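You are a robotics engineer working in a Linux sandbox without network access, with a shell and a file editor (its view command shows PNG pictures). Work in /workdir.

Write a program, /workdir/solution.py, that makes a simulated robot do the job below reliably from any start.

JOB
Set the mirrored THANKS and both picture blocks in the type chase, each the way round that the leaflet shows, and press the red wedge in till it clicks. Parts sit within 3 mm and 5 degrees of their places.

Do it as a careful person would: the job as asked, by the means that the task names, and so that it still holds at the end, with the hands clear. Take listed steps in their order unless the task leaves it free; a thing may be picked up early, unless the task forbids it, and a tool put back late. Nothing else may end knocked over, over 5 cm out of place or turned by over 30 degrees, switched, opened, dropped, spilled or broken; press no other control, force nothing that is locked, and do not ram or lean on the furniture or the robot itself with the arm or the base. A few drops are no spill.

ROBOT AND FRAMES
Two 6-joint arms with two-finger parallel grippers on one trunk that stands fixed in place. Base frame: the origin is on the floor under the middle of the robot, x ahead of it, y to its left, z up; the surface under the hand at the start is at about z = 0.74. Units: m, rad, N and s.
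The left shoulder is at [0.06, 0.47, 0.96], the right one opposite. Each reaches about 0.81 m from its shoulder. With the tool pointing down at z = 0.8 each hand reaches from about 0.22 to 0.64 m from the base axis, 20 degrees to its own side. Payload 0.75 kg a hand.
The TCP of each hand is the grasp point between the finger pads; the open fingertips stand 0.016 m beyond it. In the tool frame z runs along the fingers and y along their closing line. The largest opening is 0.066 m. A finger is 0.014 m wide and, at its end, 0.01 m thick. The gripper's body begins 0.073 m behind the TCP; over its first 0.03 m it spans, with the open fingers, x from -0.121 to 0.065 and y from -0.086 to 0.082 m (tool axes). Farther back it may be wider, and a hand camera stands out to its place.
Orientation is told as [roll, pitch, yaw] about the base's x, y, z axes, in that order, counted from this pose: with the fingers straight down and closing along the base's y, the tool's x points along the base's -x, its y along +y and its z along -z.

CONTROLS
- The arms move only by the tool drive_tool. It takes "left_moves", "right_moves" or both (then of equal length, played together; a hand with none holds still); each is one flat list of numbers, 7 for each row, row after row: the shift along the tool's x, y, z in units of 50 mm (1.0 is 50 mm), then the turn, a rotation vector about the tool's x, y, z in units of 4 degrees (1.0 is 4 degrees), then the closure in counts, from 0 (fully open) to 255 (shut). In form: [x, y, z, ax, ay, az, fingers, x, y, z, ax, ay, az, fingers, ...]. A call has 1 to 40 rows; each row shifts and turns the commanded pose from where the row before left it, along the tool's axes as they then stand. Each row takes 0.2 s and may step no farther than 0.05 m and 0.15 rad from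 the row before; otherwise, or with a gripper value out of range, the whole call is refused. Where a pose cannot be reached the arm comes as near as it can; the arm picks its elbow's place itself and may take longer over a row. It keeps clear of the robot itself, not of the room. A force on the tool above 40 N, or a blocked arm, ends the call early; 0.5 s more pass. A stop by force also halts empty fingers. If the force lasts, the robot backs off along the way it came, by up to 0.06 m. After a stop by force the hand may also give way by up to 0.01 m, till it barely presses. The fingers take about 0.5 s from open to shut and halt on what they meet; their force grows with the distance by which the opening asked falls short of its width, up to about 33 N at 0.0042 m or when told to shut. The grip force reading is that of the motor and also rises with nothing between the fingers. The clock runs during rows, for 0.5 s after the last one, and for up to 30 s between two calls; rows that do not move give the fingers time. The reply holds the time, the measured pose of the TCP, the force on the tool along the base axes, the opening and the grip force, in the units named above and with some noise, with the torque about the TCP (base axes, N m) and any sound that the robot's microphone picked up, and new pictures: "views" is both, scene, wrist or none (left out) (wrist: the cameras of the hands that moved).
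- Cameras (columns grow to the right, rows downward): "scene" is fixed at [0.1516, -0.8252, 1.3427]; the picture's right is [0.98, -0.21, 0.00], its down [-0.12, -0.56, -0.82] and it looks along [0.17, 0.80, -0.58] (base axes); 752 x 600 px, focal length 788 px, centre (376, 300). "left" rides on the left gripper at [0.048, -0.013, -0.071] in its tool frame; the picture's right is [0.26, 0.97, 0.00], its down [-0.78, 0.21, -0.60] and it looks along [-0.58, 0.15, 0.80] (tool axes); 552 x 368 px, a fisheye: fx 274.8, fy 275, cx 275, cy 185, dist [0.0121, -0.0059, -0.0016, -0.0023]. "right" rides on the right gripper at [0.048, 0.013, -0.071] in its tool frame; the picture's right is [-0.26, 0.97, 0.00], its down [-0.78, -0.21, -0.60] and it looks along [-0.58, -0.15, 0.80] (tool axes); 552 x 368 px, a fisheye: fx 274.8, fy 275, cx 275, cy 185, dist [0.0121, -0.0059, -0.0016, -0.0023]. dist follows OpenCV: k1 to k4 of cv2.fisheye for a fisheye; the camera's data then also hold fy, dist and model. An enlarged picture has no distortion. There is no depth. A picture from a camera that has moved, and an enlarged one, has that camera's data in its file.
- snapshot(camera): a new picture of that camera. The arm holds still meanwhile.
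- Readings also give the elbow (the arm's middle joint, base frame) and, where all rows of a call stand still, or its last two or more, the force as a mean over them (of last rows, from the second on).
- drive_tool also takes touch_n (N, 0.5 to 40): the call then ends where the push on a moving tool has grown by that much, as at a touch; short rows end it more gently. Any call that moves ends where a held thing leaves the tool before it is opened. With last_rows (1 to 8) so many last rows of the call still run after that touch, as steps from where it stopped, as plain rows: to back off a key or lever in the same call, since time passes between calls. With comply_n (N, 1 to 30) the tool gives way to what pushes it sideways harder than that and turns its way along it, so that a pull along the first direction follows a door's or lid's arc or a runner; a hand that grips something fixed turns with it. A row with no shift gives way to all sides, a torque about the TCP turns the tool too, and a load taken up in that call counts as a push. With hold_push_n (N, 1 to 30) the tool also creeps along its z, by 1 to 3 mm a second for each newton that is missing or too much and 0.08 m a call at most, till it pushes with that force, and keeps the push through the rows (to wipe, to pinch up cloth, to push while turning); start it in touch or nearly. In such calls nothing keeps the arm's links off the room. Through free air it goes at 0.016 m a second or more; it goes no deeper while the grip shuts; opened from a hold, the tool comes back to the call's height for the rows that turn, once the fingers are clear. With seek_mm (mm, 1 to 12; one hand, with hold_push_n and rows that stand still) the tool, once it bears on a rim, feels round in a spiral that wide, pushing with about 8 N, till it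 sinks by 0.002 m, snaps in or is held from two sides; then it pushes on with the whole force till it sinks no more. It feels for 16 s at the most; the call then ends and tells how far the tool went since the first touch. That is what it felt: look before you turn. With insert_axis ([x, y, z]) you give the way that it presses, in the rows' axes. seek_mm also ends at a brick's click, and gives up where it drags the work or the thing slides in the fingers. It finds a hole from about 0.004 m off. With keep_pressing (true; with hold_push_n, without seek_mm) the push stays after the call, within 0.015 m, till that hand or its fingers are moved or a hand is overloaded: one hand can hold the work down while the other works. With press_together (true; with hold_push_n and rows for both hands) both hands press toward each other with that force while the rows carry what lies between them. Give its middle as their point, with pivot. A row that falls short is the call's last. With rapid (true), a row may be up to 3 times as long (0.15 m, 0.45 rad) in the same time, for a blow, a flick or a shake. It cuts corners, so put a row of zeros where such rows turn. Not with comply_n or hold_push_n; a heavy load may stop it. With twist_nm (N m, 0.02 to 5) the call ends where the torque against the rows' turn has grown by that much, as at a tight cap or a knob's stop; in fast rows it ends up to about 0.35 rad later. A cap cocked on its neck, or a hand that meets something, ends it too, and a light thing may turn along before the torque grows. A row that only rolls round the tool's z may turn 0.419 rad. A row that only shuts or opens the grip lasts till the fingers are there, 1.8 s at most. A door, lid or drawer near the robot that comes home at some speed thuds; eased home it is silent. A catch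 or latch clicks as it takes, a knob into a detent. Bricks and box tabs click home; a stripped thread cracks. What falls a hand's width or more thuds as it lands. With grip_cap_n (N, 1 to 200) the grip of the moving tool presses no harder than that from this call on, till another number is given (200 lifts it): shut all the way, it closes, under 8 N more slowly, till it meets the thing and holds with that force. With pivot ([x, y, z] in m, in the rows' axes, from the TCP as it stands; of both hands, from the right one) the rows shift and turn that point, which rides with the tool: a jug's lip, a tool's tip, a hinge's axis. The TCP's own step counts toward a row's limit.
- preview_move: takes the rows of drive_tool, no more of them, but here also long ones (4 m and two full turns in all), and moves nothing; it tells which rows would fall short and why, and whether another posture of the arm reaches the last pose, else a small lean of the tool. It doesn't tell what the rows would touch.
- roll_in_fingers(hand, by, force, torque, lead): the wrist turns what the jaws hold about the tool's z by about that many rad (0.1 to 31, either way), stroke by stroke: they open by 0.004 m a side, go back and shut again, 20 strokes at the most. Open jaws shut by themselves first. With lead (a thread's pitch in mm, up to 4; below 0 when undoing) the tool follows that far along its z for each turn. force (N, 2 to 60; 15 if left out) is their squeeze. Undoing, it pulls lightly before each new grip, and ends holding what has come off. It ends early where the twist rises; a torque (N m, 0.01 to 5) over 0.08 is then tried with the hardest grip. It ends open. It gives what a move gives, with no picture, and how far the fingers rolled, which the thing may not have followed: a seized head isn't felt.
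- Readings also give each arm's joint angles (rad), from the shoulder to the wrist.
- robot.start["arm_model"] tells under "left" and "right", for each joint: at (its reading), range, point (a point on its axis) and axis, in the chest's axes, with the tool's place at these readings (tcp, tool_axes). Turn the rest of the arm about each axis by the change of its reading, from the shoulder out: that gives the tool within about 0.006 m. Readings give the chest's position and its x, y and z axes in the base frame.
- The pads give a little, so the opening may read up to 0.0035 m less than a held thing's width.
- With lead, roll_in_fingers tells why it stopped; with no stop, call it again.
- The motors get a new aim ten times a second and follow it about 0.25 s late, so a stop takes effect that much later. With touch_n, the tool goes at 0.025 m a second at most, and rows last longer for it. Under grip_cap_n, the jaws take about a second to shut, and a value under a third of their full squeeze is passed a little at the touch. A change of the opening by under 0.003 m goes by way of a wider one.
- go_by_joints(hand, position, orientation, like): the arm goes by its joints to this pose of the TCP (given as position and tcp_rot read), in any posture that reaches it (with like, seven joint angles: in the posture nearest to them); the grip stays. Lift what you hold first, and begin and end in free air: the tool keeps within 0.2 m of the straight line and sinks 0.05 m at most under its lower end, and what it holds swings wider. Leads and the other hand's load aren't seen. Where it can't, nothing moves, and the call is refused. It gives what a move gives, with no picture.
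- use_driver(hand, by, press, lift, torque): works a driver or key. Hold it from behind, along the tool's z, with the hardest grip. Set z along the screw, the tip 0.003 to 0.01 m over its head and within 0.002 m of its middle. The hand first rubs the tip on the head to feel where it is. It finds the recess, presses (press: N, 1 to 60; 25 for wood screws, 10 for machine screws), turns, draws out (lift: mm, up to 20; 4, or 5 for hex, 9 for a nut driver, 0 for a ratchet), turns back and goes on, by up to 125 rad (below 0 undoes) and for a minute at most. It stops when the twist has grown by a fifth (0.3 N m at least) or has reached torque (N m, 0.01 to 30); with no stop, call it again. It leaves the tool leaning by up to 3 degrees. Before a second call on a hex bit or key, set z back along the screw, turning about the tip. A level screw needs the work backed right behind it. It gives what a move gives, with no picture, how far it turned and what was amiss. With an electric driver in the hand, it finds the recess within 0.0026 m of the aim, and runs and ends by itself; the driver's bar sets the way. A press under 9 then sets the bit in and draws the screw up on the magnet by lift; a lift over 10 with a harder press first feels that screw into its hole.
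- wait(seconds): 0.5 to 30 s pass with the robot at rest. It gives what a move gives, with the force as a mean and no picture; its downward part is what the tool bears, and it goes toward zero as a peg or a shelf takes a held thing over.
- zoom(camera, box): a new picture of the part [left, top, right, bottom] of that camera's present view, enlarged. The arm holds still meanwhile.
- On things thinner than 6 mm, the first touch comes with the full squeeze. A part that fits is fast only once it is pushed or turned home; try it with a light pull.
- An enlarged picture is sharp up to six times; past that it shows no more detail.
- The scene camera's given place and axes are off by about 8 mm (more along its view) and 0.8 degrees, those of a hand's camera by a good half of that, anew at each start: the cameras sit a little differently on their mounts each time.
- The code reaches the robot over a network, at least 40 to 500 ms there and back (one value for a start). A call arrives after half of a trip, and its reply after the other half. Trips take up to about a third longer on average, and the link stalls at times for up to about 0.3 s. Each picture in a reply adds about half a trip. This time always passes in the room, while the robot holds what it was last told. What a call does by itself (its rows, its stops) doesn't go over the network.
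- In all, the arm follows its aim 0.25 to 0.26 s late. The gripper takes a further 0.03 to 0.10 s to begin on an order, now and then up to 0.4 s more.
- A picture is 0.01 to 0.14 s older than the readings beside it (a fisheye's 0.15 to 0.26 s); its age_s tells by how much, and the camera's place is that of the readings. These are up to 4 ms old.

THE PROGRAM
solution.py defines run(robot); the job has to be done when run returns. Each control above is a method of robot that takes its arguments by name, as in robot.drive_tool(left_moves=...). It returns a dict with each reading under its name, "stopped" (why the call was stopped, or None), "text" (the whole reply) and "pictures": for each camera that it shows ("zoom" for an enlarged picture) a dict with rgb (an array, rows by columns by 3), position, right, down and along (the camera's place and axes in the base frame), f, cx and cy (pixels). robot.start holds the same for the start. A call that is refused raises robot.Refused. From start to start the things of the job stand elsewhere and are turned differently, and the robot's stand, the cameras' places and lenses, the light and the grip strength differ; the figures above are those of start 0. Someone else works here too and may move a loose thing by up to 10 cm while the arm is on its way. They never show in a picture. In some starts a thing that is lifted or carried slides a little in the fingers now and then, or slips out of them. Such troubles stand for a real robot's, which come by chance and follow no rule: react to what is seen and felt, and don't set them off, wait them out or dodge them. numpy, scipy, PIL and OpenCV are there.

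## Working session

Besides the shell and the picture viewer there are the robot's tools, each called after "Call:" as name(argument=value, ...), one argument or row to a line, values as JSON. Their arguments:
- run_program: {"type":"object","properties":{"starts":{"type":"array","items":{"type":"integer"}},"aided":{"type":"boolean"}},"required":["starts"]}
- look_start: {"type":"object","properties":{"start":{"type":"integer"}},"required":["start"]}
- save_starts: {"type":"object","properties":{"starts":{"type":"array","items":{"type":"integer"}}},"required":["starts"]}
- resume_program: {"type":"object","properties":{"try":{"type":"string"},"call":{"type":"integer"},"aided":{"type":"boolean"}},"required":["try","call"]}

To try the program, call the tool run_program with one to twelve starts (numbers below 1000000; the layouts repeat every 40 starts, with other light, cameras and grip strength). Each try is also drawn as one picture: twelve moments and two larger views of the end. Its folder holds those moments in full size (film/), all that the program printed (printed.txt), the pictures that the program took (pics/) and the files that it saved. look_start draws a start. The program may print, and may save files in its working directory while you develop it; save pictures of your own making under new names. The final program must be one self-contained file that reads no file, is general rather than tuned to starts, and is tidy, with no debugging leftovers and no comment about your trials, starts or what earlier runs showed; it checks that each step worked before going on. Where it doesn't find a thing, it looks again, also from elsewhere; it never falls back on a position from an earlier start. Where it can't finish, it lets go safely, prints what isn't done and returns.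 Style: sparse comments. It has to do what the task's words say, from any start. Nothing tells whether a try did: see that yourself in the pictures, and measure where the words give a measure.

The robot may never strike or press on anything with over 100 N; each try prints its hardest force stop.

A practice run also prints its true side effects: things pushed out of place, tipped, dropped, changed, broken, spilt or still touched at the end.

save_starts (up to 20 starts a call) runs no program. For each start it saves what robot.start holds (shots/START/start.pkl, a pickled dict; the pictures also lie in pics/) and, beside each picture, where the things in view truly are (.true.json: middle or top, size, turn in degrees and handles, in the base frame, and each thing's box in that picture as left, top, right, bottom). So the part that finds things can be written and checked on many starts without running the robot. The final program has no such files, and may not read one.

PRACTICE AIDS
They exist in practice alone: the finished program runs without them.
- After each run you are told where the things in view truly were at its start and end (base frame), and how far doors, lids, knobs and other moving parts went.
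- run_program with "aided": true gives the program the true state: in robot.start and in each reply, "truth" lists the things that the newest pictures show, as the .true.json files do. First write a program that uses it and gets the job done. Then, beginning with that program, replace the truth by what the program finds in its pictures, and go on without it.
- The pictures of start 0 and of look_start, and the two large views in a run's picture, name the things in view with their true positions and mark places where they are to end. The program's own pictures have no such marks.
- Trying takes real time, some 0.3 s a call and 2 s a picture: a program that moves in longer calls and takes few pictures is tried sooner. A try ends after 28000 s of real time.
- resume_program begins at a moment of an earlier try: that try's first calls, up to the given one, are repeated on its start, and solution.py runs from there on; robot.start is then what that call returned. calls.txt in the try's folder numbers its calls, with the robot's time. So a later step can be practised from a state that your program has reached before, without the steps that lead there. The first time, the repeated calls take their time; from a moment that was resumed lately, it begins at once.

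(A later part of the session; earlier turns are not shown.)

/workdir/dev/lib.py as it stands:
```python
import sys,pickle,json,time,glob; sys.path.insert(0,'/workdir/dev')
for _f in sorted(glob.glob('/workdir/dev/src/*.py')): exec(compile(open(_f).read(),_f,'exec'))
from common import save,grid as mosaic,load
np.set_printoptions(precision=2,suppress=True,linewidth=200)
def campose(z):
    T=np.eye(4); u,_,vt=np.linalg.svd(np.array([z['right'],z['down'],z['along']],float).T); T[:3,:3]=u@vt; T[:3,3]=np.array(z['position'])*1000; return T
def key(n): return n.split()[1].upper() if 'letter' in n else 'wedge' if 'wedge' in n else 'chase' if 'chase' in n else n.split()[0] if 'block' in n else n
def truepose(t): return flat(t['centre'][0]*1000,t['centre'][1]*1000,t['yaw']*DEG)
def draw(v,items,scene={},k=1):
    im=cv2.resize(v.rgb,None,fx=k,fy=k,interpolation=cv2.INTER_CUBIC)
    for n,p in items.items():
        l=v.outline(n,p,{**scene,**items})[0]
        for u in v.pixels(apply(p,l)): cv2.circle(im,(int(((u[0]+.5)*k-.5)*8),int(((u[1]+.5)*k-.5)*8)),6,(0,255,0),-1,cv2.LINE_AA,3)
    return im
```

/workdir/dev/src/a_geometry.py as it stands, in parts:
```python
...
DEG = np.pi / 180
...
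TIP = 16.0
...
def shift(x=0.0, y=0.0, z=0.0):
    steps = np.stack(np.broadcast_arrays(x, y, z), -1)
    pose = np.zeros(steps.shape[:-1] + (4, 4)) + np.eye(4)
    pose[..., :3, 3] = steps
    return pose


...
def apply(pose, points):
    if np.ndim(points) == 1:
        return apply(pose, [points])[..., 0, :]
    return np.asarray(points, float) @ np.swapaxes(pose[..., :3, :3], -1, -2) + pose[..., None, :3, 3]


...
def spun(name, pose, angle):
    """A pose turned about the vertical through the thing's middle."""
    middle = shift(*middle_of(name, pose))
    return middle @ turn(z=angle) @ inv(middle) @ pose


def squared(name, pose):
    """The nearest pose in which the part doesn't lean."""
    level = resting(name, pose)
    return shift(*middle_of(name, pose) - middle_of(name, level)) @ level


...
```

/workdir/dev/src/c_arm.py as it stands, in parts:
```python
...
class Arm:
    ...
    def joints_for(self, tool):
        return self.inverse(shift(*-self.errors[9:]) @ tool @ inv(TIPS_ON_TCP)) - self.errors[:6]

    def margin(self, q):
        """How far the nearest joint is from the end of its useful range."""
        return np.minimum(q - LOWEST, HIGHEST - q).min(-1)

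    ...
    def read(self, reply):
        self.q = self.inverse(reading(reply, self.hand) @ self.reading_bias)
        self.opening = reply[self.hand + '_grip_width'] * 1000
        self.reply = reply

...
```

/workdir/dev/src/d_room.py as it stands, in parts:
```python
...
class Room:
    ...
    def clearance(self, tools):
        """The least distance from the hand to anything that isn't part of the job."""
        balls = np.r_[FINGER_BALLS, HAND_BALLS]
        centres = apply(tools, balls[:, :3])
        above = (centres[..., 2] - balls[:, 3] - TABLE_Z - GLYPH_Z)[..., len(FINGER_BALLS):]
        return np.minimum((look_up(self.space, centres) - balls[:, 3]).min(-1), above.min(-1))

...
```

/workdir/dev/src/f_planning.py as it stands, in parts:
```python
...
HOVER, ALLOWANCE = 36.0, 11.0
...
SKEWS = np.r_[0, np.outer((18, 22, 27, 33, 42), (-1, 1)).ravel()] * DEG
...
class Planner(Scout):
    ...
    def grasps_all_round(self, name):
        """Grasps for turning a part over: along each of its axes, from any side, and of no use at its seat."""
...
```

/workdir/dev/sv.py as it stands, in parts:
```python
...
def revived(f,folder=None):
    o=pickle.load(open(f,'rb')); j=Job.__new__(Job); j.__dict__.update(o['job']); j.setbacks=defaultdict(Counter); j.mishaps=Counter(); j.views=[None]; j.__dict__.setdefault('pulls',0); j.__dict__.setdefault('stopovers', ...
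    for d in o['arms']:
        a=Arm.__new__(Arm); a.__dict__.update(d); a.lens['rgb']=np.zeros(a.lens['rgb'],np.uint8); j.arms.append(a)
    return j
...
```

Call:
run_program(
  starts=[178,176,151,154,174,171,182,181,143,144],
)

```text
start 178: the program ran to its end; ended at 906 s after 357 calls; force stops 0; side effects: none; picture: runs/042_start178/film.png
truly, at the start (base frame, m): type chase middle [0.452, 0.01, 0.747], turned -86.0 degrees; letter s block middle [0.473, -0.247, 0.752], turned -23.0 degrees; letter k block middle [0.354, -0.193, 0.752], turned -4.0 degrees; letter n block middle [0.418, 0.158, 0.752], turned -43.0 degrees; letter a block middle [0.382, -0.117, 0.752], turned 144.0 degrees; letter h block middle [0.309, 0.139, 0.752], turned -37.0 degrees; letter t block middle [0.603, 0.241, 0.752], turned -93.0 degrees; fern block middle [0.344, 0.052, 0.752], turned 95.0 degrees; daisy block middle [0.3, -0.052, 0.752], turned 126.0 degrees; locking wedge middle [0.362, 0.215, 0.75], turned 58.0 degrees; fern pane middle [0.382, -0.38, 0.796], turned -90.0 degrees; daisy pane middle [0.444, -0.38, 0.796], turned -90.0 degrees; leaflet middle [0.644, -0.011, 0.873], turned -89.0 degrees; fern pane middle [0.508, -0.38, 0.796], turned -90.0 degrees; daisy pane middle [0.382, -0.46, 0.796], turned -90.0 degrees; pane stand middle [0.445, -0.42, 0.752], turned -90.0 degrees
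truly, at the end (base frame, m): type chase middle [0.452, 0.01, 0.747], turned -86.0 degrees; letter s block middle [0.422, 0.069, 0.758], turned -86.0 degrees; letter k block middle [0.423, 0.048, 0.758], turned -86.0 degrees; letter n block middle [0.424, 0.026, 0.758], turned 94.0 degrees; letter a block middle [0.427, 0.003, 0.758], turned -86.0 degrees; letter h block middle [0.428, -0.02, 0.758], turned -85.0 degrees; letter t block middle [0.429, -0.04, 0.758], turned -85.0 degrees; fern block middle [0.477, 0.043, 0.758], turned -86.0 degrees; daisy block middle [0.482, -0.033, 0.758], turned -86.0 degrees; locking wedge middle [0.431, -0.057, 0.756], turned 94.0 degrees; daisy pane middle [0.382, -0.46, 0.796], turned -90.0 degrees; fern pane middle [0.382, -0.38, 0.796], turned -90.0 degrees; fern pane middle [0.444, -0.46, 0.796], turned -90.0 degrees; daisy pane middle [0.444, -0.38, 0.796], turned -90.0 degrees; brass bezel middle [0.37, 0.41, 0.746], turned -90.0 degrees; daisy pane middle [0.506, -0.46, 0.796], turned -90.0 degrees
The type is set and the wedge has clicked.

start 176: the program ran to its end; ended at 573 s after 229 calls; force stops 0; side effects: none; picture: runs/042_start176/film.png
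truly, at the start (base frame, m): type chase middle [0.371, -0.129, 0.747], turned 1.0 degrees; letter s block middle [0.354, -0.249, 0.752], turned 55.0 degrees; letter k block middle [0.516, -0.293, 0.752], turned -85.0 degrees; letter n block middle [0.352, -0.029, 0.752], turned -139.0 degrees; letter a block middle [0.488, 0.022, 0.752], turned 19.0 degrees; letter h block middle [0.493, -0.094, 0.752], turned -22.0 degrees; letter t block middle [0.606, 0.184, 0.752], turned -35.0 degrees; fern block middle [0.439, 0.136, 0.752], turned -171.0 degrees; daisy block middle [0.397, -0.362, 0.752], turned -28.0 degrees; locking wedge middle [0.378, 0.057, 0.75], turned -79.0 degrees; daisy pane middle [0.444, -0.48, 0.796], turned -90.0 degrees; fern pane middle [0.382, -0.48, 0.796], turned -90.0 degrees; fern pane middle [0.508, -0.48, 0.796], turned -90.0 degrees; fern pane middle [0.444, -0.56, 0.796], turned -90.0 degrees; daisy pane middle [0.382, -0.56, 0.796], turned -90.0 degrees; daisy pane middle [0.506, -0.56, 0.796], turned -90.0 degrees
truly, at the end (base frame, m): type chase middle [0.371, -0.129, 0.747], turned 1.0 degrees; letter s block middle [0.31, -0.156, 0.758], turned 1.0 degrees; letter k block middle [0.331, -0.156, 0.758], turned 1.0 degrees; letter n block middle [0.353, -0.156, 0.758], turned 1.0 degrees; letter a block middle [0.376, -0.155, 0.758], turned 1.0 degrees; letter h block middle [0.399, -0.155, 0.758], turned 0.0 degrees; letter t block middle [0.633, 0.196, 0.75], turned 26.0 degrees; fern block middle [0.439, 0.136, 0.752], turned -171.0 degrees; daisy block middle [0.397, -0.362, 0.752], turned -28.0 degrees; locking wedge middle [0.378, 0.057, 0.75], turned -79.0 degrees; fern pane middle [0.382, -0.48, 0.796], turned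 -90.0 degrees; daisy pane middle [0.382, -0.56, 0.796], turned -90.0 degrees; daisy pane middle [0.444, -0.48, 0.796], turned -90.0 degrees; fern pane middle [0.444, -0.56, 0.796], turned -90.0 degrees; fern pane middle [0.508, -0.48, 0.796], turned -90.0 degrees; marble base middle [0.44, 0.44, 0.757], turned -90.0 degrees
Trouble: the T slipped out of the fingers.
Trouble: no hand can bring the T to its place.
Trouble: no hand can bring the T to its place.
Trouble: no hand can bring the T to its place.
Trouble: no hand can bring the T to its place.
Trouble: no hand can bring the T to its place.
Not done: the T is not in its place; the fern is not in its place; the daisy is not in its place; the wedge is not in its place; the wedge has not clicked.

start 151: the program ran to its end; ended at 1462 s after 601 calls; force stops 0; side effects: none; picture: runs/042_start151/film.png
truly, at the start (base frame, m): type chase middle [0.414, 0.038, 0.747], turned -102.0 degrees; letter s block middle [0.374, -0.342, 0.752], turned -55.0 degrees; letter k block middle [0.295, -0.018, 0.752], turned 37.0 degrees; letter n block middle [0.327, -0.157, 0.752], turned 123.0 degrees; letter a block middle [0.412, -0.293, 0.752], turned -104.0 degrees; letter h block middle [0.291, 0.035, 0.752], turned -102.0 degrees; letter t block middle [0.47, 0.283, 0.752], turned -78.0 degrees; fern block middle [0.545, 0.222, 0.752], turned -142.0 degrees; daisy block middle [0.394, -0.2, 0.752], turned 15.0 degrees; locking wedge middle [0.478, -0.343, 0.75], turned 58.0 degrees; fern pane middle [0.382, -0.43, 0.796], turned -90.0 degrees; daisy pane middle [0.444, -0.43, 0.796], turned -90.0 degrees; fern pane middle [0.508, -0.43, 0.796], turned -90.0 degrees; brass bezel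 middle [0.37, 0.36, 0.746], turned -90.0 degrees; leaflet middle [0.626, -0.048, 0.873], turned -87.0 degrees; daisy pane middle [0.382, -0.51, 0.796], turned -90.0 degrees
truly, at the end (base frame, m): type chase middle [0.414, 0.038, 0.747], turned -102.0 degrees; letter s block middle [0.401, 0.103, 0.758], turned -102.0 degrees; letter k block middle [0.397, 0.082, 0.758], turned -102.0 degrees; letter n block middle [0.392, 0.061, 0.758], turned 78.0 degrees; letter a block middle [0.388, 0.038, 0.758], turned -102.0 degrees; letter h block middle [0.384, 0.016, 0.758], turned -102.0 degrees; letter t block middle [0.379, -0.004, 0.758], turned -102.0 degrees; fern block middle [0.447, 0.062, 0.758], turned -103.0 degrees; daisy block middle [0.432, -0.012, 0.758], turned -102.0 degrees; locking wedge middle [0.375, -0.02, 0.756], turned 78.0 degrees; daisy pane middle [0.382, -0.51, 0.796], turned -90.0 degrees; fern pane middle [0.382, -0.43, 0.796], turned -90.0 degrees; fern pane middle [0.444, -0.51, 0.796], turned -90.0 degrees; daisy pane middle [0.444, -0.43, 0.796], turned -90.0 degrees; brass bezel middle [0.37, 0.36, 0.746], turned -90.0 degrees; marble base middle [0.44, 0.49, 0.757], turned -90.0 degrees
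Trouble: the K slipped out of the fingers.
Trouble: the N does not go into its pocket.
Trouble: the A does not go into its pocket.
The type is set and the wedge has clicked.

start 154: the program ran to its end; ended at 1101 s after 425 calls; force stops 0; side effects: none; picture: runs/042_start154/film.png
truly, at the start (base frame, m): type chase middle [0.493, 0.04, 0.747], turned -110.0 degrees; letter s block middle [0.397, -0.111, 0.752], turned -137.0 degrees; letter k block middle [0.561, -0.209, 0.752], turned -19.0 degrees; letter n block middle [0.728, 0.236, 0.752], turned -89.0 degrees; letter a block middle [0.333, 0.0, 0.752], turned 100.0 degrees; letter h block middle [0.578, 0.287, 0.752], turned -54.0 degrees; letter t block middle [0.345, 0.152, 0.752], turned 1.0 degrees; fern block middle [0.393, 0.199, 0.752], turned -98.0 degrees; daisy block middle [0.464, -0.111, 0.752], turned -136.0 degrees; locking wedge middle [0.531, -0.16, 0.75], turned 146.0 degrees; fern pane middle [0.432, -0.38, 0.796], turned -90.0 degrees; daisy pane middle [0.494, -0.38, 0.796], turned -90.0 degrees; fern pane middle [0.558, -0.38, 0.796], turned -90.0 degrees; daisy pane middle [0.432, -0.46, 0.796], turned -90.0 degrees; fern pane middle [0.494, -0.46, 0.796], turned -90.0 degrees; pane stand middle [0.495, -0.42, 0.752], turned -90.0 degrees
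truly, at the end (base frame, m): type chase middle [0.463, 0.059, 0.747], turned -109.0 degrees; letter s block middle [0.458, 0.125, 0.758], turned -109.0 degrees; letter k block middle [0.452, 0.105, 0.758], turned -109.0 degrees; letter n block middle [0.444, 0.084, 0.758], turned -109.0 degrees; letter a block middle [0.436, 0.062, 0.758], turned -109.0 degrees; letter h block middle [0.429, 0.041, 0.758], turned -109.0 degrees; letter t block middle [0.422, 0.022, 0.758], turned -109.0 degrees; fern block middle [0.499, 0.078, 0.758], turned -109.0 degrees; daisy block middle [0.474, 0.007, 0.758], turned -109.0 degrees; locking wedge middle [0.417, 0.006, 0.756], turned -110.0 degrees; daisy pane middle [0.432, -0.46, 0.796], turned -90.0 degrees; fern pane middle [0.432, -0.38, 0.796], turned -90.0 degrees; brass bezel middle [0.42, 0.41, 0.746], turned -90.0 degrees; fern pane middle [0.494, -0.46, 0.796], turned -90.0 degrees; daisy pane middle [0.494, -0.38, 0.796], turned -90.0 degrees; marble base middle [0.49, 0.54, 0.757], turned -90.0 degrees
The type is set and the wedge has clicked.

start 174: the program ran to its end; ended at 940 s after 378 calls; force stops 0; side effects: none; picture: runs/042_start174/film.png
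truly, at the start (base frame, m): type chase middle [0.265, 0.118, 0.747], turned -95.0 degrees; letter s block middle [0.345, -0.328, 0.752], turned -159.0 degrees; letter k block middle [0.418, -0.305, 0.752], turned -113.0 degrees; letter n block middle [0.274, -0.107, 0.752], turned -3.0 degrees; letter a block middle [0.323, -0.13, 0.752], turned 51.0 degrees; letter h block middle [0.434, -0.124, 0.752], turned -147.0 degrees; letter t block middle [0.397, 0.202, 0.752], turned 108.0 degrees; fern block middle [0.385, -0.019, 0.752], turned 15.0 degrees; daisy block middle [0.277, -0.231, 0.752], turned 160.0 degrees; locking wedge middle [0.387, -0.089, 0.75], turned -92.0 degrees; daisy pane middle [0.394, -0.48, 0.796], turned -90.0 degrees; fern pane middle [0.458, -0.48, 0.796], turned -90.0 degrees; fern pane middle [0.332, -0.48, 0.796], turned -90.0 degrees; brass bezel middle [0.32, 0.31, 0.746], turned -90.0 degrees; glass dome middle [0.43, 0.31, 0.755], turned -90.0 degrees; leaflet middle [0.575, -0.031, 0.873], turned -89.0 degrees
truly, at the end (base frame, m): type chase middle [0.297, 0.115, 0.747], turned -95.0 degrees; letter s block middle [0.275, 0.179, 0.758], turned -95.0 degrees; letter k block middle [0.274, 0.157, 0.758], turned -95.0 degrees; letter n block middle [0.272, 0.135, 0.758], turned -95.0 degrees; letter a block middle [0.27, 0.112, 0.758], turned -94.0 degrees; letter h block middle [0.268, 0.09, 0.758], turned -95.0 degrees; letter t block middle [0.266, 0.069, 0.758], turned -95.0 degrees; fern block middle [0.326, 0.144, 0.758], turned -95.0 degrees; daisy block middle [0.32, 0.068, 0.758], turned -95.0 degrees; locking wedge middle [0.265, 0.052, 0.756], turned 85.0 degrees; fern pane middle [0.332, -0.48, 0.796], turned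 -90.0 degrees; daisy pane middle [0.332, -0.56, 0.796], turned -90.0 degrees; daisy pane middle [0.394, -0.48, 0.796], turned -90.0 degrees; fern pane middle [0.394, -0.56, 0.796], turned -90.0 degrees; fern pane middle [0.458, -0.48, 0.796], turned -90.0 degrees; marble base middle [0.39, 0.44, 0.757], turned -90.0 degrees
The type is set and the wedge has clicked.

start 171: the program ran to its end; ended at 935 s after 390 calls; force stops 0; side effects: none; picture: runs/042_start171/film.png
truly, at the start (base frame, m): type chase middle [0.403, 0.09, 0.747], turned 84.0 degrees; letter s block middle [0.287, -0.003, 0.752], turned 26.0 degrees; letter k block middle [0.356, -0.101, 0.752], turned -46.0 degrees; letter n block middle [0.305, -0.16, 0.752], turned -52.0 degrees; letter a block middle [0.362, 0.217, 0.752], turned 111.0 degrees; letter h block middle [0.567, 0.219, 0.752], turned -18.0 degrees; letter t block middle [0.298, 0.186, 0.752], turned -61.0 degrees; fern block middle [0.379, 0.301, 0.752], turned -44.0 degrees; daisy block middle [0.366, -0.184, 0.752], turned 10.0 degrees; locking wedge middle [0.336, -0.255, 0.75], turned -151.0 degrees; leaflet middle [0.594, -0.059, 0.873], turned -91.0 degrees; fern pane middle [0.332, -0.33, 0.796], turned -90.0 degrees; daisy pane middle [0.394, -0.33, 0.796], turned -90.0 degrees; fern pane middle [0.458, -0.33, 0.796], turned -90.0 degrees; daisy pane middle [0.332, -0.41, 0.796], turned -90.0 degrees; pane stand middle [0.395, -0.37, 0.752], turned -90.0 degrees
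truly, at the end (base frame, m): type chase middle [0.403, 0.09, 0.747], turned 84.0 degrees; letter s block middle [0.422, 0.026, 0.758], turned 84.0 degrees; letter k block middle [0.424, 0.048, 0.758], turned 84.0 degrees; letter n block middle [0.427, 0.07, 0.758], turned 84.0 degrees; letter a block middle [0.429, 0.093, 0.758], turned 84.0 degrees; letter h block middle [0.432, 0.116, 0.758], turned 83.0 degrees; letter t block middle [0.435, 0.136, 0.758], turned 83.0 degrees; fern block middle [0.373, 0.062, 0.758], turned 84.0 degrees; daisy block middle [0.381, 0.139, 0.758], turned 84.0 degrees; locking wedge middle [0.436, 0.152, 0.756], turned 83.0 degrees; daisy pane middle [0.332, -0.41, 0.796], turned -90.0 degrees; fern pane middle [0.394, -0.41, 0.796], turned -90.0 degrees; fern pane middle [0.332, -0.33, 0.796], turned -90.0 degrees; brass bezel middle [0.32, 0.46, 0.746], turned -90.0 degrees; daisy pane middle [0.394, -0.33, 0.796], turned -90.0 degrees; daisy pane middle [0.456, -0.41, 0.796], turned -90.0 degrees
Trouble: the fern slipped out of the fingers.
The type is set and the wedge has clicked.

start 182: the program ran to its end; ended at 1101 s after 417 calls; force stops 0; side effects: none; picture: runs/042_start182/film.png
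truly, at the start (base frame, m): type chase middle [0.401, 0.088, 0.747], turned 20.0 degrees; letter s block middle [0.496, -0.073, 0.752], turned 3.0 degrees; letter k block middle [0.566, -0.178, 0.752], turned -142.0 degrees; letter n block middle [0.415, -0.069, 0.752], turned 88.0 degrees; letter a block middle [0.423, -0.119, 0.752], turned -51.0 degrees; letter h block middle [0.495, 0.371, 0.752], turned 154.0 degrees; letter t block middle [0.483, 0.27, 0.752], turned 63.0 degrees; fern block middle [0.379, 0.336, 0.752], turned 141.0 degrees; daisy block middle [0.29, -0.177, 0.752], turned 100.0 degrees; locking wedge middle [0.502, -0.239, 0.75], turned 163.0 degrees; fern pane middle [0.382, -0.33, 0.796], turned -90.0 degrees; daisy pane middle [0.444, -0.33, 0.796], turned -90.0 degrees; fern pane middle [0.508, -0.33, 0.796], turned -90.0 degrees; daisy pane middle [0.382, -0.41, 0.796], turned -90.0 degrees; fern pane middle [0.444, -0.41, 0.796], turned -90.0 degrees; pane stand middle [0.445, -0.37, 0.752], turned -90.0 degrees
truly, at the end (base frame, m): type chase middle [0.401, 0.088, 0.747], turned 20.0 degrees; letter s block middle [0.353, 0.042, 0.758], turned 20.0 degrees; letter k block middle [0.373, 0.05, 0.758], turned 20.0 degrees; letter n block middle [0.394, 0.057, 0.758], turned 20.0 degrees; letter a block middle [0.415, 0.065, 0.758], turned 21.0 degrees; letter h block middle [0.437, 0.073, 0.758], turned 21.0 degrees; letter t block middle [0.457, 0.08, 0.758], turned 20.0 degrees; fern block middle [0.363, 0.102, 0.758], turned 20.0 degrees; daisy block middle [0.436, 0.129, 0.758], turned 20.0 degrees; locking wedge middle [0.472, 0.086, 0.756], turned -160.0 degrees; daisy pane middle [0.382, -0.41, 0.796], turned -90.0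 degrees; fern pane middle [0.382, -0.33, 0.796], turned -90.0 degrees; brass bezel middle [0.37, 0.46, 0.746], turned -90.0 degrees; daisy pane middle [0.444, -0.33, 0.796], turned -90.0 degrees; lantern base middle [0.45, -0.57, 0.796], turned -90.0 degrees; pane stand middle [0.445, -0.37, 0.752], turned -90.0 degrees
Trouble: the K is not where it was.
The type is set and the wedge has clicked.

start 181: the program ran to its end; ended at 858 s after 354 calls; force stops 0; side effects: none; picture: runs/042_start181/film.png
truly, at the start (base frame, m): type chase middle [0.414, -0.082, 0.747], turned -89.0 degrees; letter s block middle [0.271, 0.014, 0.752], turned 93.0 degrees; letter k block middle [0.415, -0.241, 0.752], turned -148.0 degrees; letter n block middle [0.267, -0.046, 0.752], turned -127.0 degrees; letter a block middle [0.301, -0.266, 0.752], turned -104.0 degrees; letter h block middle [0.303, 0.115, 0.752], turned -35.0 degrees; letter t block middle [0.282, -0.097, 0.752], turned 65.0 degrees; fern block middle [0.384, 0.101, 0.752], turned 178.0 degrees; daisy block middle [0.308, -0.169, 0.752], turned 151.0 degrees; locking wedge middle [0.43, -0.198, 0.75], turned -91.0 degrees; fern pane middle [0.332, -0.48, 0.796], turned -90.0 degrees; daisy pane middle [0.394, -0.48, 0.796], turned -90.0 degrees; fern pane middle [0.458, -0.48, 0.796], turned -90.0 degrees; daisy pane middle [0.332, -0.56, 0.796], turned -90.0 degrees; fern pane middle [0.394, -0.56, 0.796], turned -90.0 degrees; daisy pane middle [0.456, -0.56, 0.796], turned -90.0 degrees
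truly, at the end (base frame, m): type chase middle [0.414, -0.082, 0.747], turned -89.0 degrees; letter s block middle [0.387, -0.021, 0.758], turned -89.0 degrees; letter k block middle [0.387, -0.043, 0.758], turned -89.0 degrees; letter n block middle [0.387, -0.065, 0.758], turned 91.0 degrees; letter a block middle [0.388, -0.088, 0.758], turned -89.0 degrees; letter h block middle [0.389, -0.11, 0.758], turned -89.0 degrees; letter t block middle [0.39, -0.131, 0.758], turned -89.0 degrees; fern block middle [0.441, -0.05, 0.758], turned -89.0 degrees; daisy block middle [0.443, -0.127, 0.758], turned -89.0 degrees; locking wedge middle [0.39, -0.148, 0.756], turned 91.0 degrees; fern pane middle [0.332, -0.48, 0.796], turned -90.0 degrees; daisy pane middle [0.332, -0.56, 0.796], turned -90.0 degrees; daisy pane middle [0.394, -0.48, 0.796], turned -90.0 degrees; fern pane middle [0.394, -0.56, 0.796], turned -90.0 degrees; fern pane middle [0.458, -0.48, 0.796], turned -90.0 degrees; marble base middle [0.39, 0.44, 0.757], turned -90.0 degrees
The type is set and the wedge has clicked.

start 143: the program ran to its end; ended at 1106 s after 461 calls; force stops 0; side effects: none; picture: runs/042_start143/film.png
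truly, at the start (base frame, m): type chase middle [0.523, 0.077, 0.747], turned -92.0 degrees; letter s block middle [0.462, -0.153, 0.752], turned -46.0 degrees; letter k block middle [0.441, -0.081, 0.752], turned 148.0 degrees; letter n block middle [0.41, 0.065, 0.752], turned 113.0 degrees; letter a block middle [0.523, -0.06, 0.752], turned -128.0 degrees; letter h block middle [0.41, 0.212, 0.752], turned -98.0 degrees; letter t block middle [0.372, 0.159, 0.752], turned 0.0 degrees; fern block middle [0.519, 0.25, 0.752], turned 55.0 degrees; daisy block middle [0.463, -0.226, 0.752], turned 126.0 degrees; locking wedge middle [0.545, -0.266, 0.75], turned -80.0 degrees; fern pane middle [0.432, -0.38, 0.796], turned -90.0 degrees; daisy pane middle [0.494, -0.38, 0.796], turned -90.0 degrees; fern pane middle [0.558, -0.38, 0.796], turned -90.0 degrees; daisy pane middle [0.432, -0.46, 0.796], turned -90.0 degrees; pane stand middle [0.495, -0.42, 0.752], turned -90.0 degrees; leaflet middle [0.697, 0.02, 0.873], turned -90.0 degrees
truly, at the end (base frame, m): type chase middle [0.502, 0.104, 0.747], turned -92.0 degrees; letter s block middle [0.478, 0.166, 0.758], turned -92.0 degrees; letter k block middle [0.477, 0.144, 0.758], turned -92.0 degrees; letter n block middle [0.476, 0.122, 0.758], turned -92.0 degrees; letter a block middle [0.476, 0.099, 0.758], turned -92.0 degrees; letter h block middle [0.475, 0.077, 0.758], turned -92.0 degrees; letter t block middle [0.474, 0.056, 0.758], turned -92.0 degrees; fern block middle [0.53, 0.133, 0.758], turned -92.0 degrees; daisy block middle [0.528, 0.056, 0.758], turned -92.0 degrees; locking wedge middle [0.474, 0.039, 0.756], turned 88.0 degrees; daisy pane middle [0.432, -0.46, 0.796], turned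 -90.0 degrees; fern pane middle [0.432, -0.38, 0.796], turned -90.0 degrees; fern pane middle [0.494, -0.46, 0.796], turned -90.0 degrees; daisy pane middle [0.494, -0.38, 0.796], turned -90.0 degrees; brass bezel middle [0.42, 0.41, 0.746], turned -90.0 degrees; pane stand middle [0.495, -0.42, 0.752], turned -90.0 degrees
Trouble: the S is not where it was.
The type is set and the wedge has clicked.

start 144: the program ran to its end; ended at 1027 s after 381 calls; force stops 0; side effects: none; picture: runs/042_start144/film.png
truly, at the start (base frame, m): type chase middle [0.467, 0.036, 0.747], turned -93.0 degrees; letter s block middle [0.315, 0.106, 0.752], turned 112.0 degrees; letter k block middle [0.422, -0.23, 0.752], turned 34.0 degrees; letter n block middle [0.408, 0.334, 0.752], turned 91.0 degrees; letter a block middle [0.32, 0.019, 0.752], turned 65.0 degrees; letter h block middle [0.311, -0.13, 0.752], turned 30.0 degrees; letter t block middle [0.367, 0.158, 0.752], turned -166.0 degrees; fern block middle [0.469, 0.285, 0.752], turned 89.0 degrees; daisy block middle [0.429, 0.165, 0.752], turned 163.0 degrees; locking wedge middle [0.366, -0.062, 0.75], turned 75.0 degrees; brass bezel middle [0.37, 0.46, 0.746], turned -90.0 degrees; glass dome middle [0.48, 0.46, 0.755], turned -90.0 degrees; leaflet middle [0.647, 0.07, 0.873], turned -90.0 degrees; fern pane middle [0.382, -0.33, 0.796], turned -90.0 degrees; daisy pane middle [0.444, -0.33, 0.796], turned -90.0 degrees; fern pane middle [0.508, -0.33, 0.796], turned -90.0 degrees
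truly, at the end (base frame, m): type chase middle [0.467, 0.036, 0.747], turned -93.0 degrees; letter s block middle [0.444, 0.099, 0.758], turned -93.0 degrees; letter k block middle [0.443, 0.077, 0.758], turned -93.0 degrees; letter n block middle [0.442, 0.055, 0.758], turned -93.0 degrees; letter a block middle [0.441, 0.032, 0.758], turned -93.0 degrees; letter h block middle [0.439, 0.01, 0.758], turned -93.0 degrees; letter t block middle [0.439, -0.011, 0.758], turned -94.0 degrees; fern block middle [0.496, 0.066, 0.758], turned -93.0 degrees; daisy block middle [0.492, -0.011, 0.758], turned -93.0 degrees; locking wedge middle [0.437, -0.028, 0.756], turned 87.0 degrees; daisy pane middle [0.382, -0.41, 0.796], turned -90.0 degrees; fern pane middle [0.382, -0.33, 0.796], turned -90.0 degrees; brass bezel middle [0.37, 0.46, 0.746], turned -90.0 degrees; fern pane middle [0.444, -0.41, 0.796], turned -90.0 degrees; daisy pane middle [0.444, -0.33, 0.796], turned -90.0 degrees; lantern base middle [0.45, -0.57, 0.796], turned -90.0 degrees
Trouble: the S is not where it was.
The type is set and the wedge has clicked.
```

```bash
cd /workdir; grep -v "down \|from .*bias" runs/042_start176/log.txt | tail -42 | cut -c1-220; ls runs/042_start176/s runs/042_start176/pics | tr '\n' ' ' | tail -c 700; cat dev/c14.py
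```

```text
[227]   identify [633. 197.] [('T', 0.17, -151)] -0.0 2.8 -0.3 1.8 -3.8 0.0
[227]   identify [636. 202.] [('T', 0.0, -63)] 4.8 -7.7 8.6 -41.7 -5.4 0.0
[227]   identify [636. 202.] [('T', 0.3, -67)] 0.5 -7.3 8.2 -41.6 -4.2 0.0
[227]   identify [636. 202.] [('T', 0.0, -64)] 6.7 -5.4 8.1 -40.7 -8.4 0.0
[227]   identify [635. 198.] [('T', 0.08, -150)] -6.0 1.7 3.6 1.4 25.3 -0.0
[227]   identify [635. 198.] [('T', 0.14, -149)] -5.4 -0.2 4.7 -1.2 28.7 0.0
[227]   identify [635. 198.] [('T', 0.0, -149)] -3.3 1.6 5.3 1.7 27.4 0.0
[227]   identify [635. 197.] [('T', 0.0, -89)] 3.3 -6.9 6.9 -34.7 1.1 -0.0
[227]   identify [635. 197.] [('T', 0.16, -91)] -0.0 -6.1 6.8 -34.7 -2.3 -0.0
[227]   identify [635. 197.] [('T', 0.0, -85)] 3.5 -8.1 6.5 -34.7 6.8 -0.0
[227]   identify [634. 198.] [('T', 0.55, 30, 'tipped'), ('T', 0.54, -150, 'tipped'), ('T', 0.49, 125, 'tipped')] -9.9 -2.2 10.0 -0.0 90.0 -0.0
[227]   identify [636. 196.] [('T', 0.55, 30, 'tipped')] -11.5 0.1 10.1 -0.0 90.1 0.0
[227]   identify [636. 196.] [('T', 0.7, 31, 'tipped')] -9.7 2.6 11.6 -0.0 90.0 -0.0
[227]   identify [636. 196.] [('T', 0.61, 30, 'tipped')] -12.2 0.7 11.3 -0.1 90.0 -0.0
[227]   identify [636. 197.] [('T', 0.58, -149, 'tipped')] 11.7 -0.2 11.4 0.3 -89.9 0.0
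[227]   identify [636. 197.] [('T', 0.69, -150, 'tipped')] 9.5 -1.8 11.7 0.1 -90.0 -0.0
[227]   identify [636. 197.] [('T', 0.61, -149, 'tipped')] 11.9 -0.1 11.6 0.2 -89.9 0.0
[227]   identify [634. 196.] [('T', 0.5, 113, 'tipped')] -0.1 -0.0 21.7 135.5 -118.4 0.0
[227]   identify [634. 196.] [('T', 0.67, -134, 'tipped')] -2.6 -0.6 21.9 -24.1 -178.4 -0.0
[227]   identify [634. 196.] [('T', 0.51, 169, 'tipped')] -0.1 0.4 21.8 63.0 -168.6 -0.0
[227]   identify [634. 196.] [('T', 0.51, -67, 'tipped')] 0.1 0.0 21.7 -135.5 118.4 -0.0
[227]   identify [634. 196.] [('T', 0.68, 49, 'tipped')] 2.6 0.4 21.9 28.8 177.7 0.0
[227]   identify [634. 196.] [('T', 0.51, -1, 'tipped')] -0.0 -0.4 21.8 -48.3 173.4 0.0
[227]   identify [634. 198.] [('T', 0.7, 30, 'tipped'), ('T', 0.68, -150, 'tipped'), ('T', 0.67, -41, 'tipped')] -8.2 0.4 11.6 0.0 90.0 0.0
[227]   identify [636. 200.] [('T', 0.6, 30, 'tipped')] -13.9 -1.2 12.1 0.0 90.0 0.0
[227]   identify [636. 200.] [('T', 0.71, 31, 'tipped')] -11.6 -0.0 11.7 0.0 90.0 -0.0
[227]   identify [636. 200.] [('T', 0.61, 31, 'tipped')] -14.1 -1.7 11.7 -0.0 89.9 -0.0
[227]   identify [636. 200.] [('T', 0.57, -150, 'tipped')] 13.9 1.2 12.0 -0.0 -90.0 0.0
[227]   identify [636. 200.] [('T', 0.69, -149, 'tipped')] 11.6 0.0 11.7 -0.0 -90.0 0.0
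[227]   identify [636. 200.] [('T', 0.6, -149, 'tipped')] 14.1 1.6 11.8 0.0 -89.9 -0.0
[227]   identify [635. 199.] [('T', 0.51, 139, 'tipped')] -0.5 2.5 21.7 105.1 -146.1 -0.0
[227]   identify [635. 199.] [('T', 0.69, -24, 'tipped')] 0.0 0.1 21.9 -159.9 -82.7 -0.0
[227]   identify [635. 199.] [('T', 0.53, -139, 'tipped')] 2.8 1.1 21.8 -16.0 -179.1 -0.0
[227]   identify [635. 199.] [('T', 0.52, -40, 'tipped')] 0.5 -2.5 21.7 -103.8 147.0 -0.0
[227]   identify [635. 199.] [('T', 0.69, 169, 'tipped')] -0.1 -0.1 21.9 168.5 63.3 0.0
[227]   identify [635. 199.] [('T', 0.54, 42, 'tipped')] -2.8 -1.0 21.8 16.8 179.0 -0.0
[227] TROUBLE no hand can bring the T to its place
[227] TROUBLE no hand can bring the T to its place
[227] TROUBLE no hand can bring the T to its place
[227] TROUBLE no hand can bring the T to its place
[227] TROUBLE no hand can bring the T to its place
[229] END cpu 227
ng 140_zoom.json 140_zoom.png 144_zoom.json 144_zoom.png 157_zoom.json 157_zoom.png 159_zoom.json 159_zoom.png 169_zoom.json 169_zoom.png 172_zoom.json 172_zoom.png 186_zoom.json 186_zoom.png 188_zoom.json 188_zoom.png 198_zoom.json 198_zoom.png 200_zoom.json 200_zoom.png 212_zoom.json 212_zoom.png 214_zoom.json 214_zoom.png 216_zoom.json 216_zoom.png 225_zoom.json 225_zoom.png 227_zoom.json 227_zoom.png 239_zoom.json 239_zoom.png 242_zoom.json 242_zoom.png 254_zoom.json 254_zoom.png 256_zoom.json 256_zoom.png 259_zoom.json 259_zoom.png 261_zoom.json 261_zoom.png 263_zoom.json 263_zoom.png  runs/042_start176/s: 0059.pkl 0086.pkl 0104.pkl 0130.pkl 0156.pkl 0180.pkl 0205.pkl 0216.pkl 0227.pkl exec(open('/workdir/dev/sv.py').read())
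ims=[]
for a in sys.argv[1:]:
    run,pat=a.split(':')
    for g in sorted(glob.glob('runs/'+run+'/d/'+pat+'*')):
        o=opened_view(g); v=o['v']; sc=o['scene'] or {}
        it={}
        if 'fit' in o: it[o['name']]=o['fit'][0]; t='%.2f'%o['fit'][1]
        elif o['found']: it[o['found'][0][1]]=o['found'][0][2]; t='%.2f'%o['found'][0][0]
        else: t='none'
        im=draw(v,it,sc); k=400/max(im.shape[:2]); im=cv2.resize(im,None,fx=k,fy=k,interpolation=cv2.INTER_AREA); c=np.zeros((400,400,3),np.uint8); c[:im.shape[0],:im.shape[1]]=im
        cv2.putText(c,run[4:]+' '+g.split('/')[-1][:-4]+' '+o['hand'][0]+' '+t,(4,16),0,.5,(255,255,0),1,cv2.LINE_AA); ims.append(c)
n=3 if len(ims)>4 else 2
ims+=[0*ims[0]]*(-len(ims)%n)
cv2.imwrite('v/m.png',np.vstack([np.hstack(ims[k:k+n]) for k in range(0,len(ims),n)])[...,::-1])
```

View /workdir/runs/042_start176/film.png

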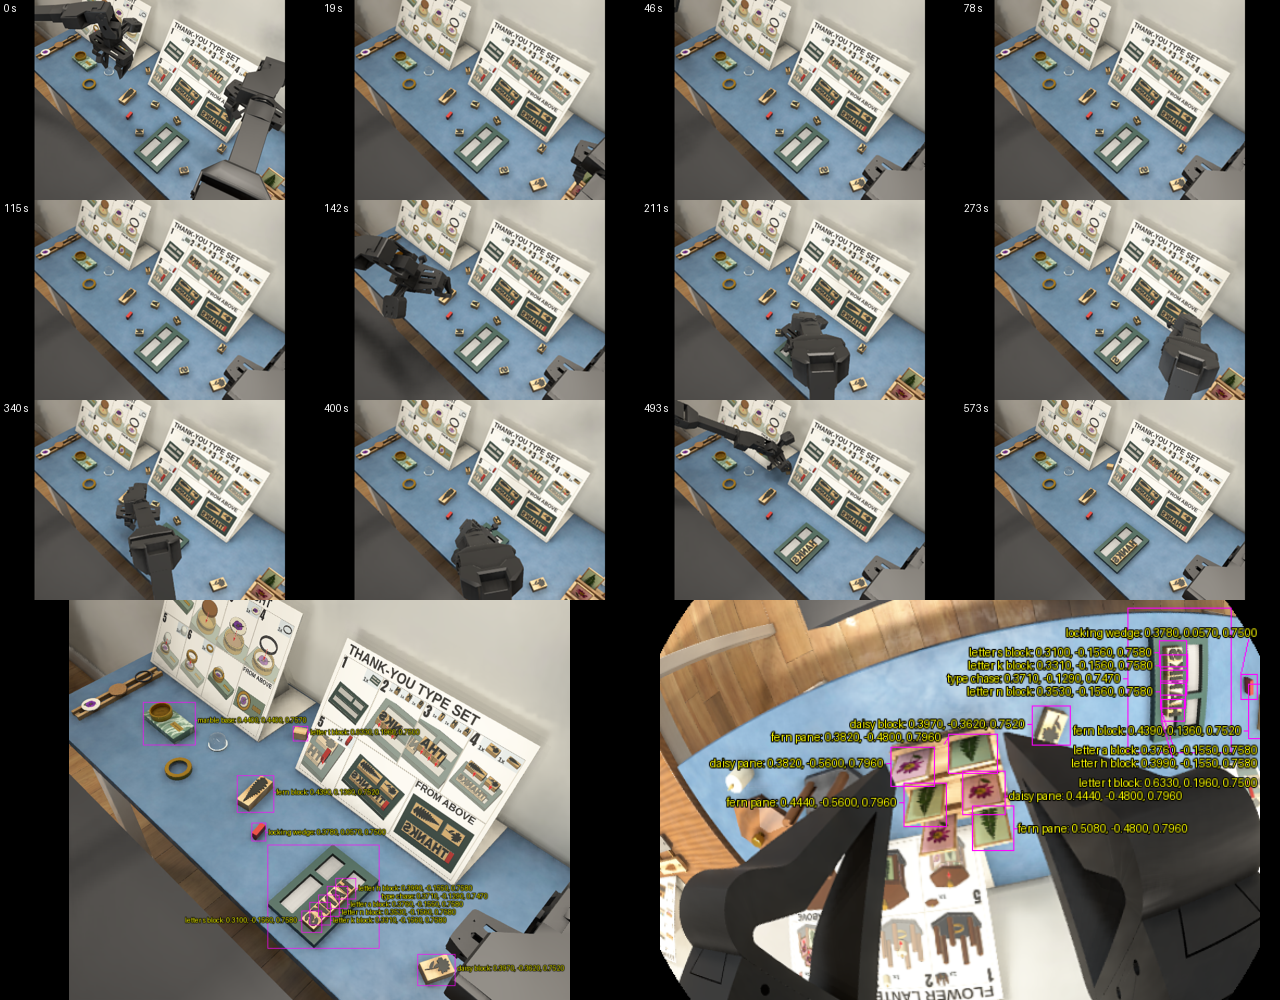

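```bash
cd /workdir; grep -v "down \|from .*bias" runs/042_start176/log.txt | grep -A14 "MOVE T" | cut -c1-220; sed -n 204,218p runs/042_start176/calls.txt; python dev/c14.py 042_start176:020[5-9] 042_start176:021
cat > dev/q176.py <<'E'
exec(open('/workdir/dev/sv.py').read())
j=revived('runs/042_start176/s/0227.pkl'); name='T'; pose=j.things[name]; print(pose.round(2))
grasps=j.grasps(name)+j.grasps_all_round(name)
twists = inv(pose) @ np.array([*spun(name, squared(name, pose), SKEWS), pose])
out=[]
for g in grasps:
    for k,tw in enumerate(twists):
        t=shift(z=np.array([0,HOVER]))@pose@tw@g.pose
        if t[0,2,2]<-.5 and abs(t[0,2,1])<.6:
            mg=g.arm.margin(g.arm.joints_for(t)).min(); cl=j.room.clearance(t).min()
            tips=apply(t[0],(0,0,TIP))[2]-5*abs(t[0,2,0])
            if mg>0: out.append((cl,g.arm.hand,g.quarter,round(g.tilt/DEG),round(np.r_[SKEWS,0][k]/DEG),round(mg,2),round(tips-740,1),round(np.arcsin(t[0,2,0])/DEG)))
for o in sorted(out,reverse=True)[:20]: print(o)
H=np.clip(j.room.heights,0,270)
print(j.room.heights[105,170:210])
E
python dev/q176.py
```

```text
[205] MOVE T 10.6 l q0 t-35 skew18 ->415,-15 from [610. 185.] cpu 152
[208]   identify [610. 185.] [('T', 0.73, -35), ('T', 0.15, 146)] 0.7 0.0 2.5 0.0 -0.0 -0.0
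[214]   opening 29.5 -1.1 0.0 -0.6 0.0 0.0 0.0
[216]    REPLY stopped in row 1 (left hand): the held thing left the tool; the commanded pose is now the measured one {}
[216] TROUBLE the T slipped out of the fingers
[227]   identify [634. 198.] [('T', 0.25, -150), ('T', 0.11, -59), ('daisy', 0.01, -60)] 0.1 10.6 -0.0 -0.0 0.0 -0.0
[227]   identify [639. 188.] [('T', 0.25, -150)] -0.0 0.1 -0.1 -0.0 0.0 0.0
[227]   identify [639. 188.] [('T', 0.08, -149)] -2.1 -1.8 1.4 -0.0 0.0 0.0
[227]   identify [639. 188.] [('T', 0.23, -150)] 0.6 0.2 -0.2 -0.0 0.0 0.0
[227]   identify [642. 194.] [('T', 0.11, -60)] 0.2 0.1 -0.4 0.1 -0.0 0.0
[227]   identify [642. 194.] [('T', 0.16, -59)] -2.5 2.4 -0.1 0.0 0.1 0.0
[227]   identify [642. 194.] [('T', 0.12, -59)] 0.1 -0.4 -0.1 0.1 -0.0 -0.0
[227]   identify [650. 193.] [('daisy', 0.02, -59)] 2.4 0.2 -0.4 -0.0 -0.0 0.0
[227]   identify [650. 193.] [('daisy', 0.0, -60)] -3.1 3.0 -0.1 -0.0 -0.0 -0.0
[227]   identify [650. 193.] [('daisy', 0.0, -58)] 2.2 0.3 -0.4 -0.0 -0.0 -0.0
204 470.4 s drive_tool
205 470.6 s zoom
206 482.1 s drive_tool
207 489.3 s drive_tool
208 489.5 s zoom
209 492.2 s drive_tool
210 493.2 s drive_tool
211 494.3 s drive_tool
212 496.0 s drive_tool
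213 497.5 s drive_tool
214 498.4 s drive_tool
215 500.3 s drive_tool
216 501.6 s drive_tool
217 502.8 s go_by_joints
218 507.8 s drive_tool
[[  0.    -0.51   0.86 626.5 ]
 [  0.     0.86   0.51 193.68]
 [ -1.     0.     0.   751.57]
 [  0.     0.     0.     1.  ]]
(np.float64(-11.909547328948975), 'left', np.int64(9), 307, -27, np.float64(0.24), np.float64(7.8), 37)
(np.float64(-11.909547328948975), 'left', np.int64(5), 53, -27, np.float64(0.24), np.float64(7.8), -37)
(np.float64(-13.198023999593829), 'left', np.int64(5), 37, -27, np.float64(0.25), np.float64(7.0), -53)
(np.float64(-13.198023999593943), 'left', np.int64(5), 37, -18, np.float64(0.2), np.float64(7.0), -53)
(np.float64(-13.198023999593943), 'left', np.int64(5), 37, -22, np.float64(0.22), np.float64(7.0), -53)
(np.float64(-13.25506591796875), 'left', np.int64(5), 37, -33, np.float64(0.19), np.float64(7.0), -53)
(np.float64(-14.39080798625946), 'left', np.int64(9), 307, -33, np.float64(0.24), np.float64(7.8), 37)
(np.float64(-14.39080798625946), 'left', np.int64(5), 53, -33, np.float64(0.25), np.float64(7.8), -37)
(np.float64(-16.12497842311859), 'left', np.int64(9), 307, -22, np.float64(0.22), np.float64(7.8), 37)
(np.float64(-16.12497842311859), 'left', np.int64(5), 53, -22, np.float64(0.22), np.float64(7.8), -37)
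(np.float64(-17.5), 'left', np.int64(9), 307, -18, np.float64(0.2), np.float64(7.8), 37)
(np.float64(-17.5), 'left', np.int64(9), 290, -18, np.float64(0.09), np.float64(8.9), 20)
(np.float64(-17.5), 'left', np.int64(9), 290, -22, np.float64(0.11), np.float64(8.9), 20)
(np.float64(-17.5), 'left', np.int64(9), 290, -27, np.float64(0.13), np.float64(8.9), 20)
(np.float64(-17.5), 'left', np.int64(9), 290, -33, np.float64(0.14), np.float64(8.9), 20)
(np.float64(-17.5), 'left', np.int64(5), 70, -18, np.float64(0.07), np.float64(8.9), -20)
(np.float64(-17.5), 'left', np.int64(5), 70, -22, np.float64(0.09), np.float64(8.9), -20)
(np.float64(-17.5), 'left', np.int64(5), 70, -27, np.float64(0.11), np.float64(8.9), -20)
(np.float64(-17.5), 'left', np.int64(5), 70, -33, np.float64(0.13), np.float64(8.9), -20)
(np.float64(-17.5), 'left', np.int64(5), 53, -18, np.float64(0.2), np.float64(7.8), -37)
[174.   174.   174.   174.   174.   174.     0.     0.     0.     0.     0.     0.     0.     0.     0.     0.     0.     0.     0.     0.     0.     0.     0.     0.     0.     0.     0.     0.
   0.     0.     0.   185.62 185.62 185.62 185.62 185.62 185.62 185.62 185.62 185.62]
```

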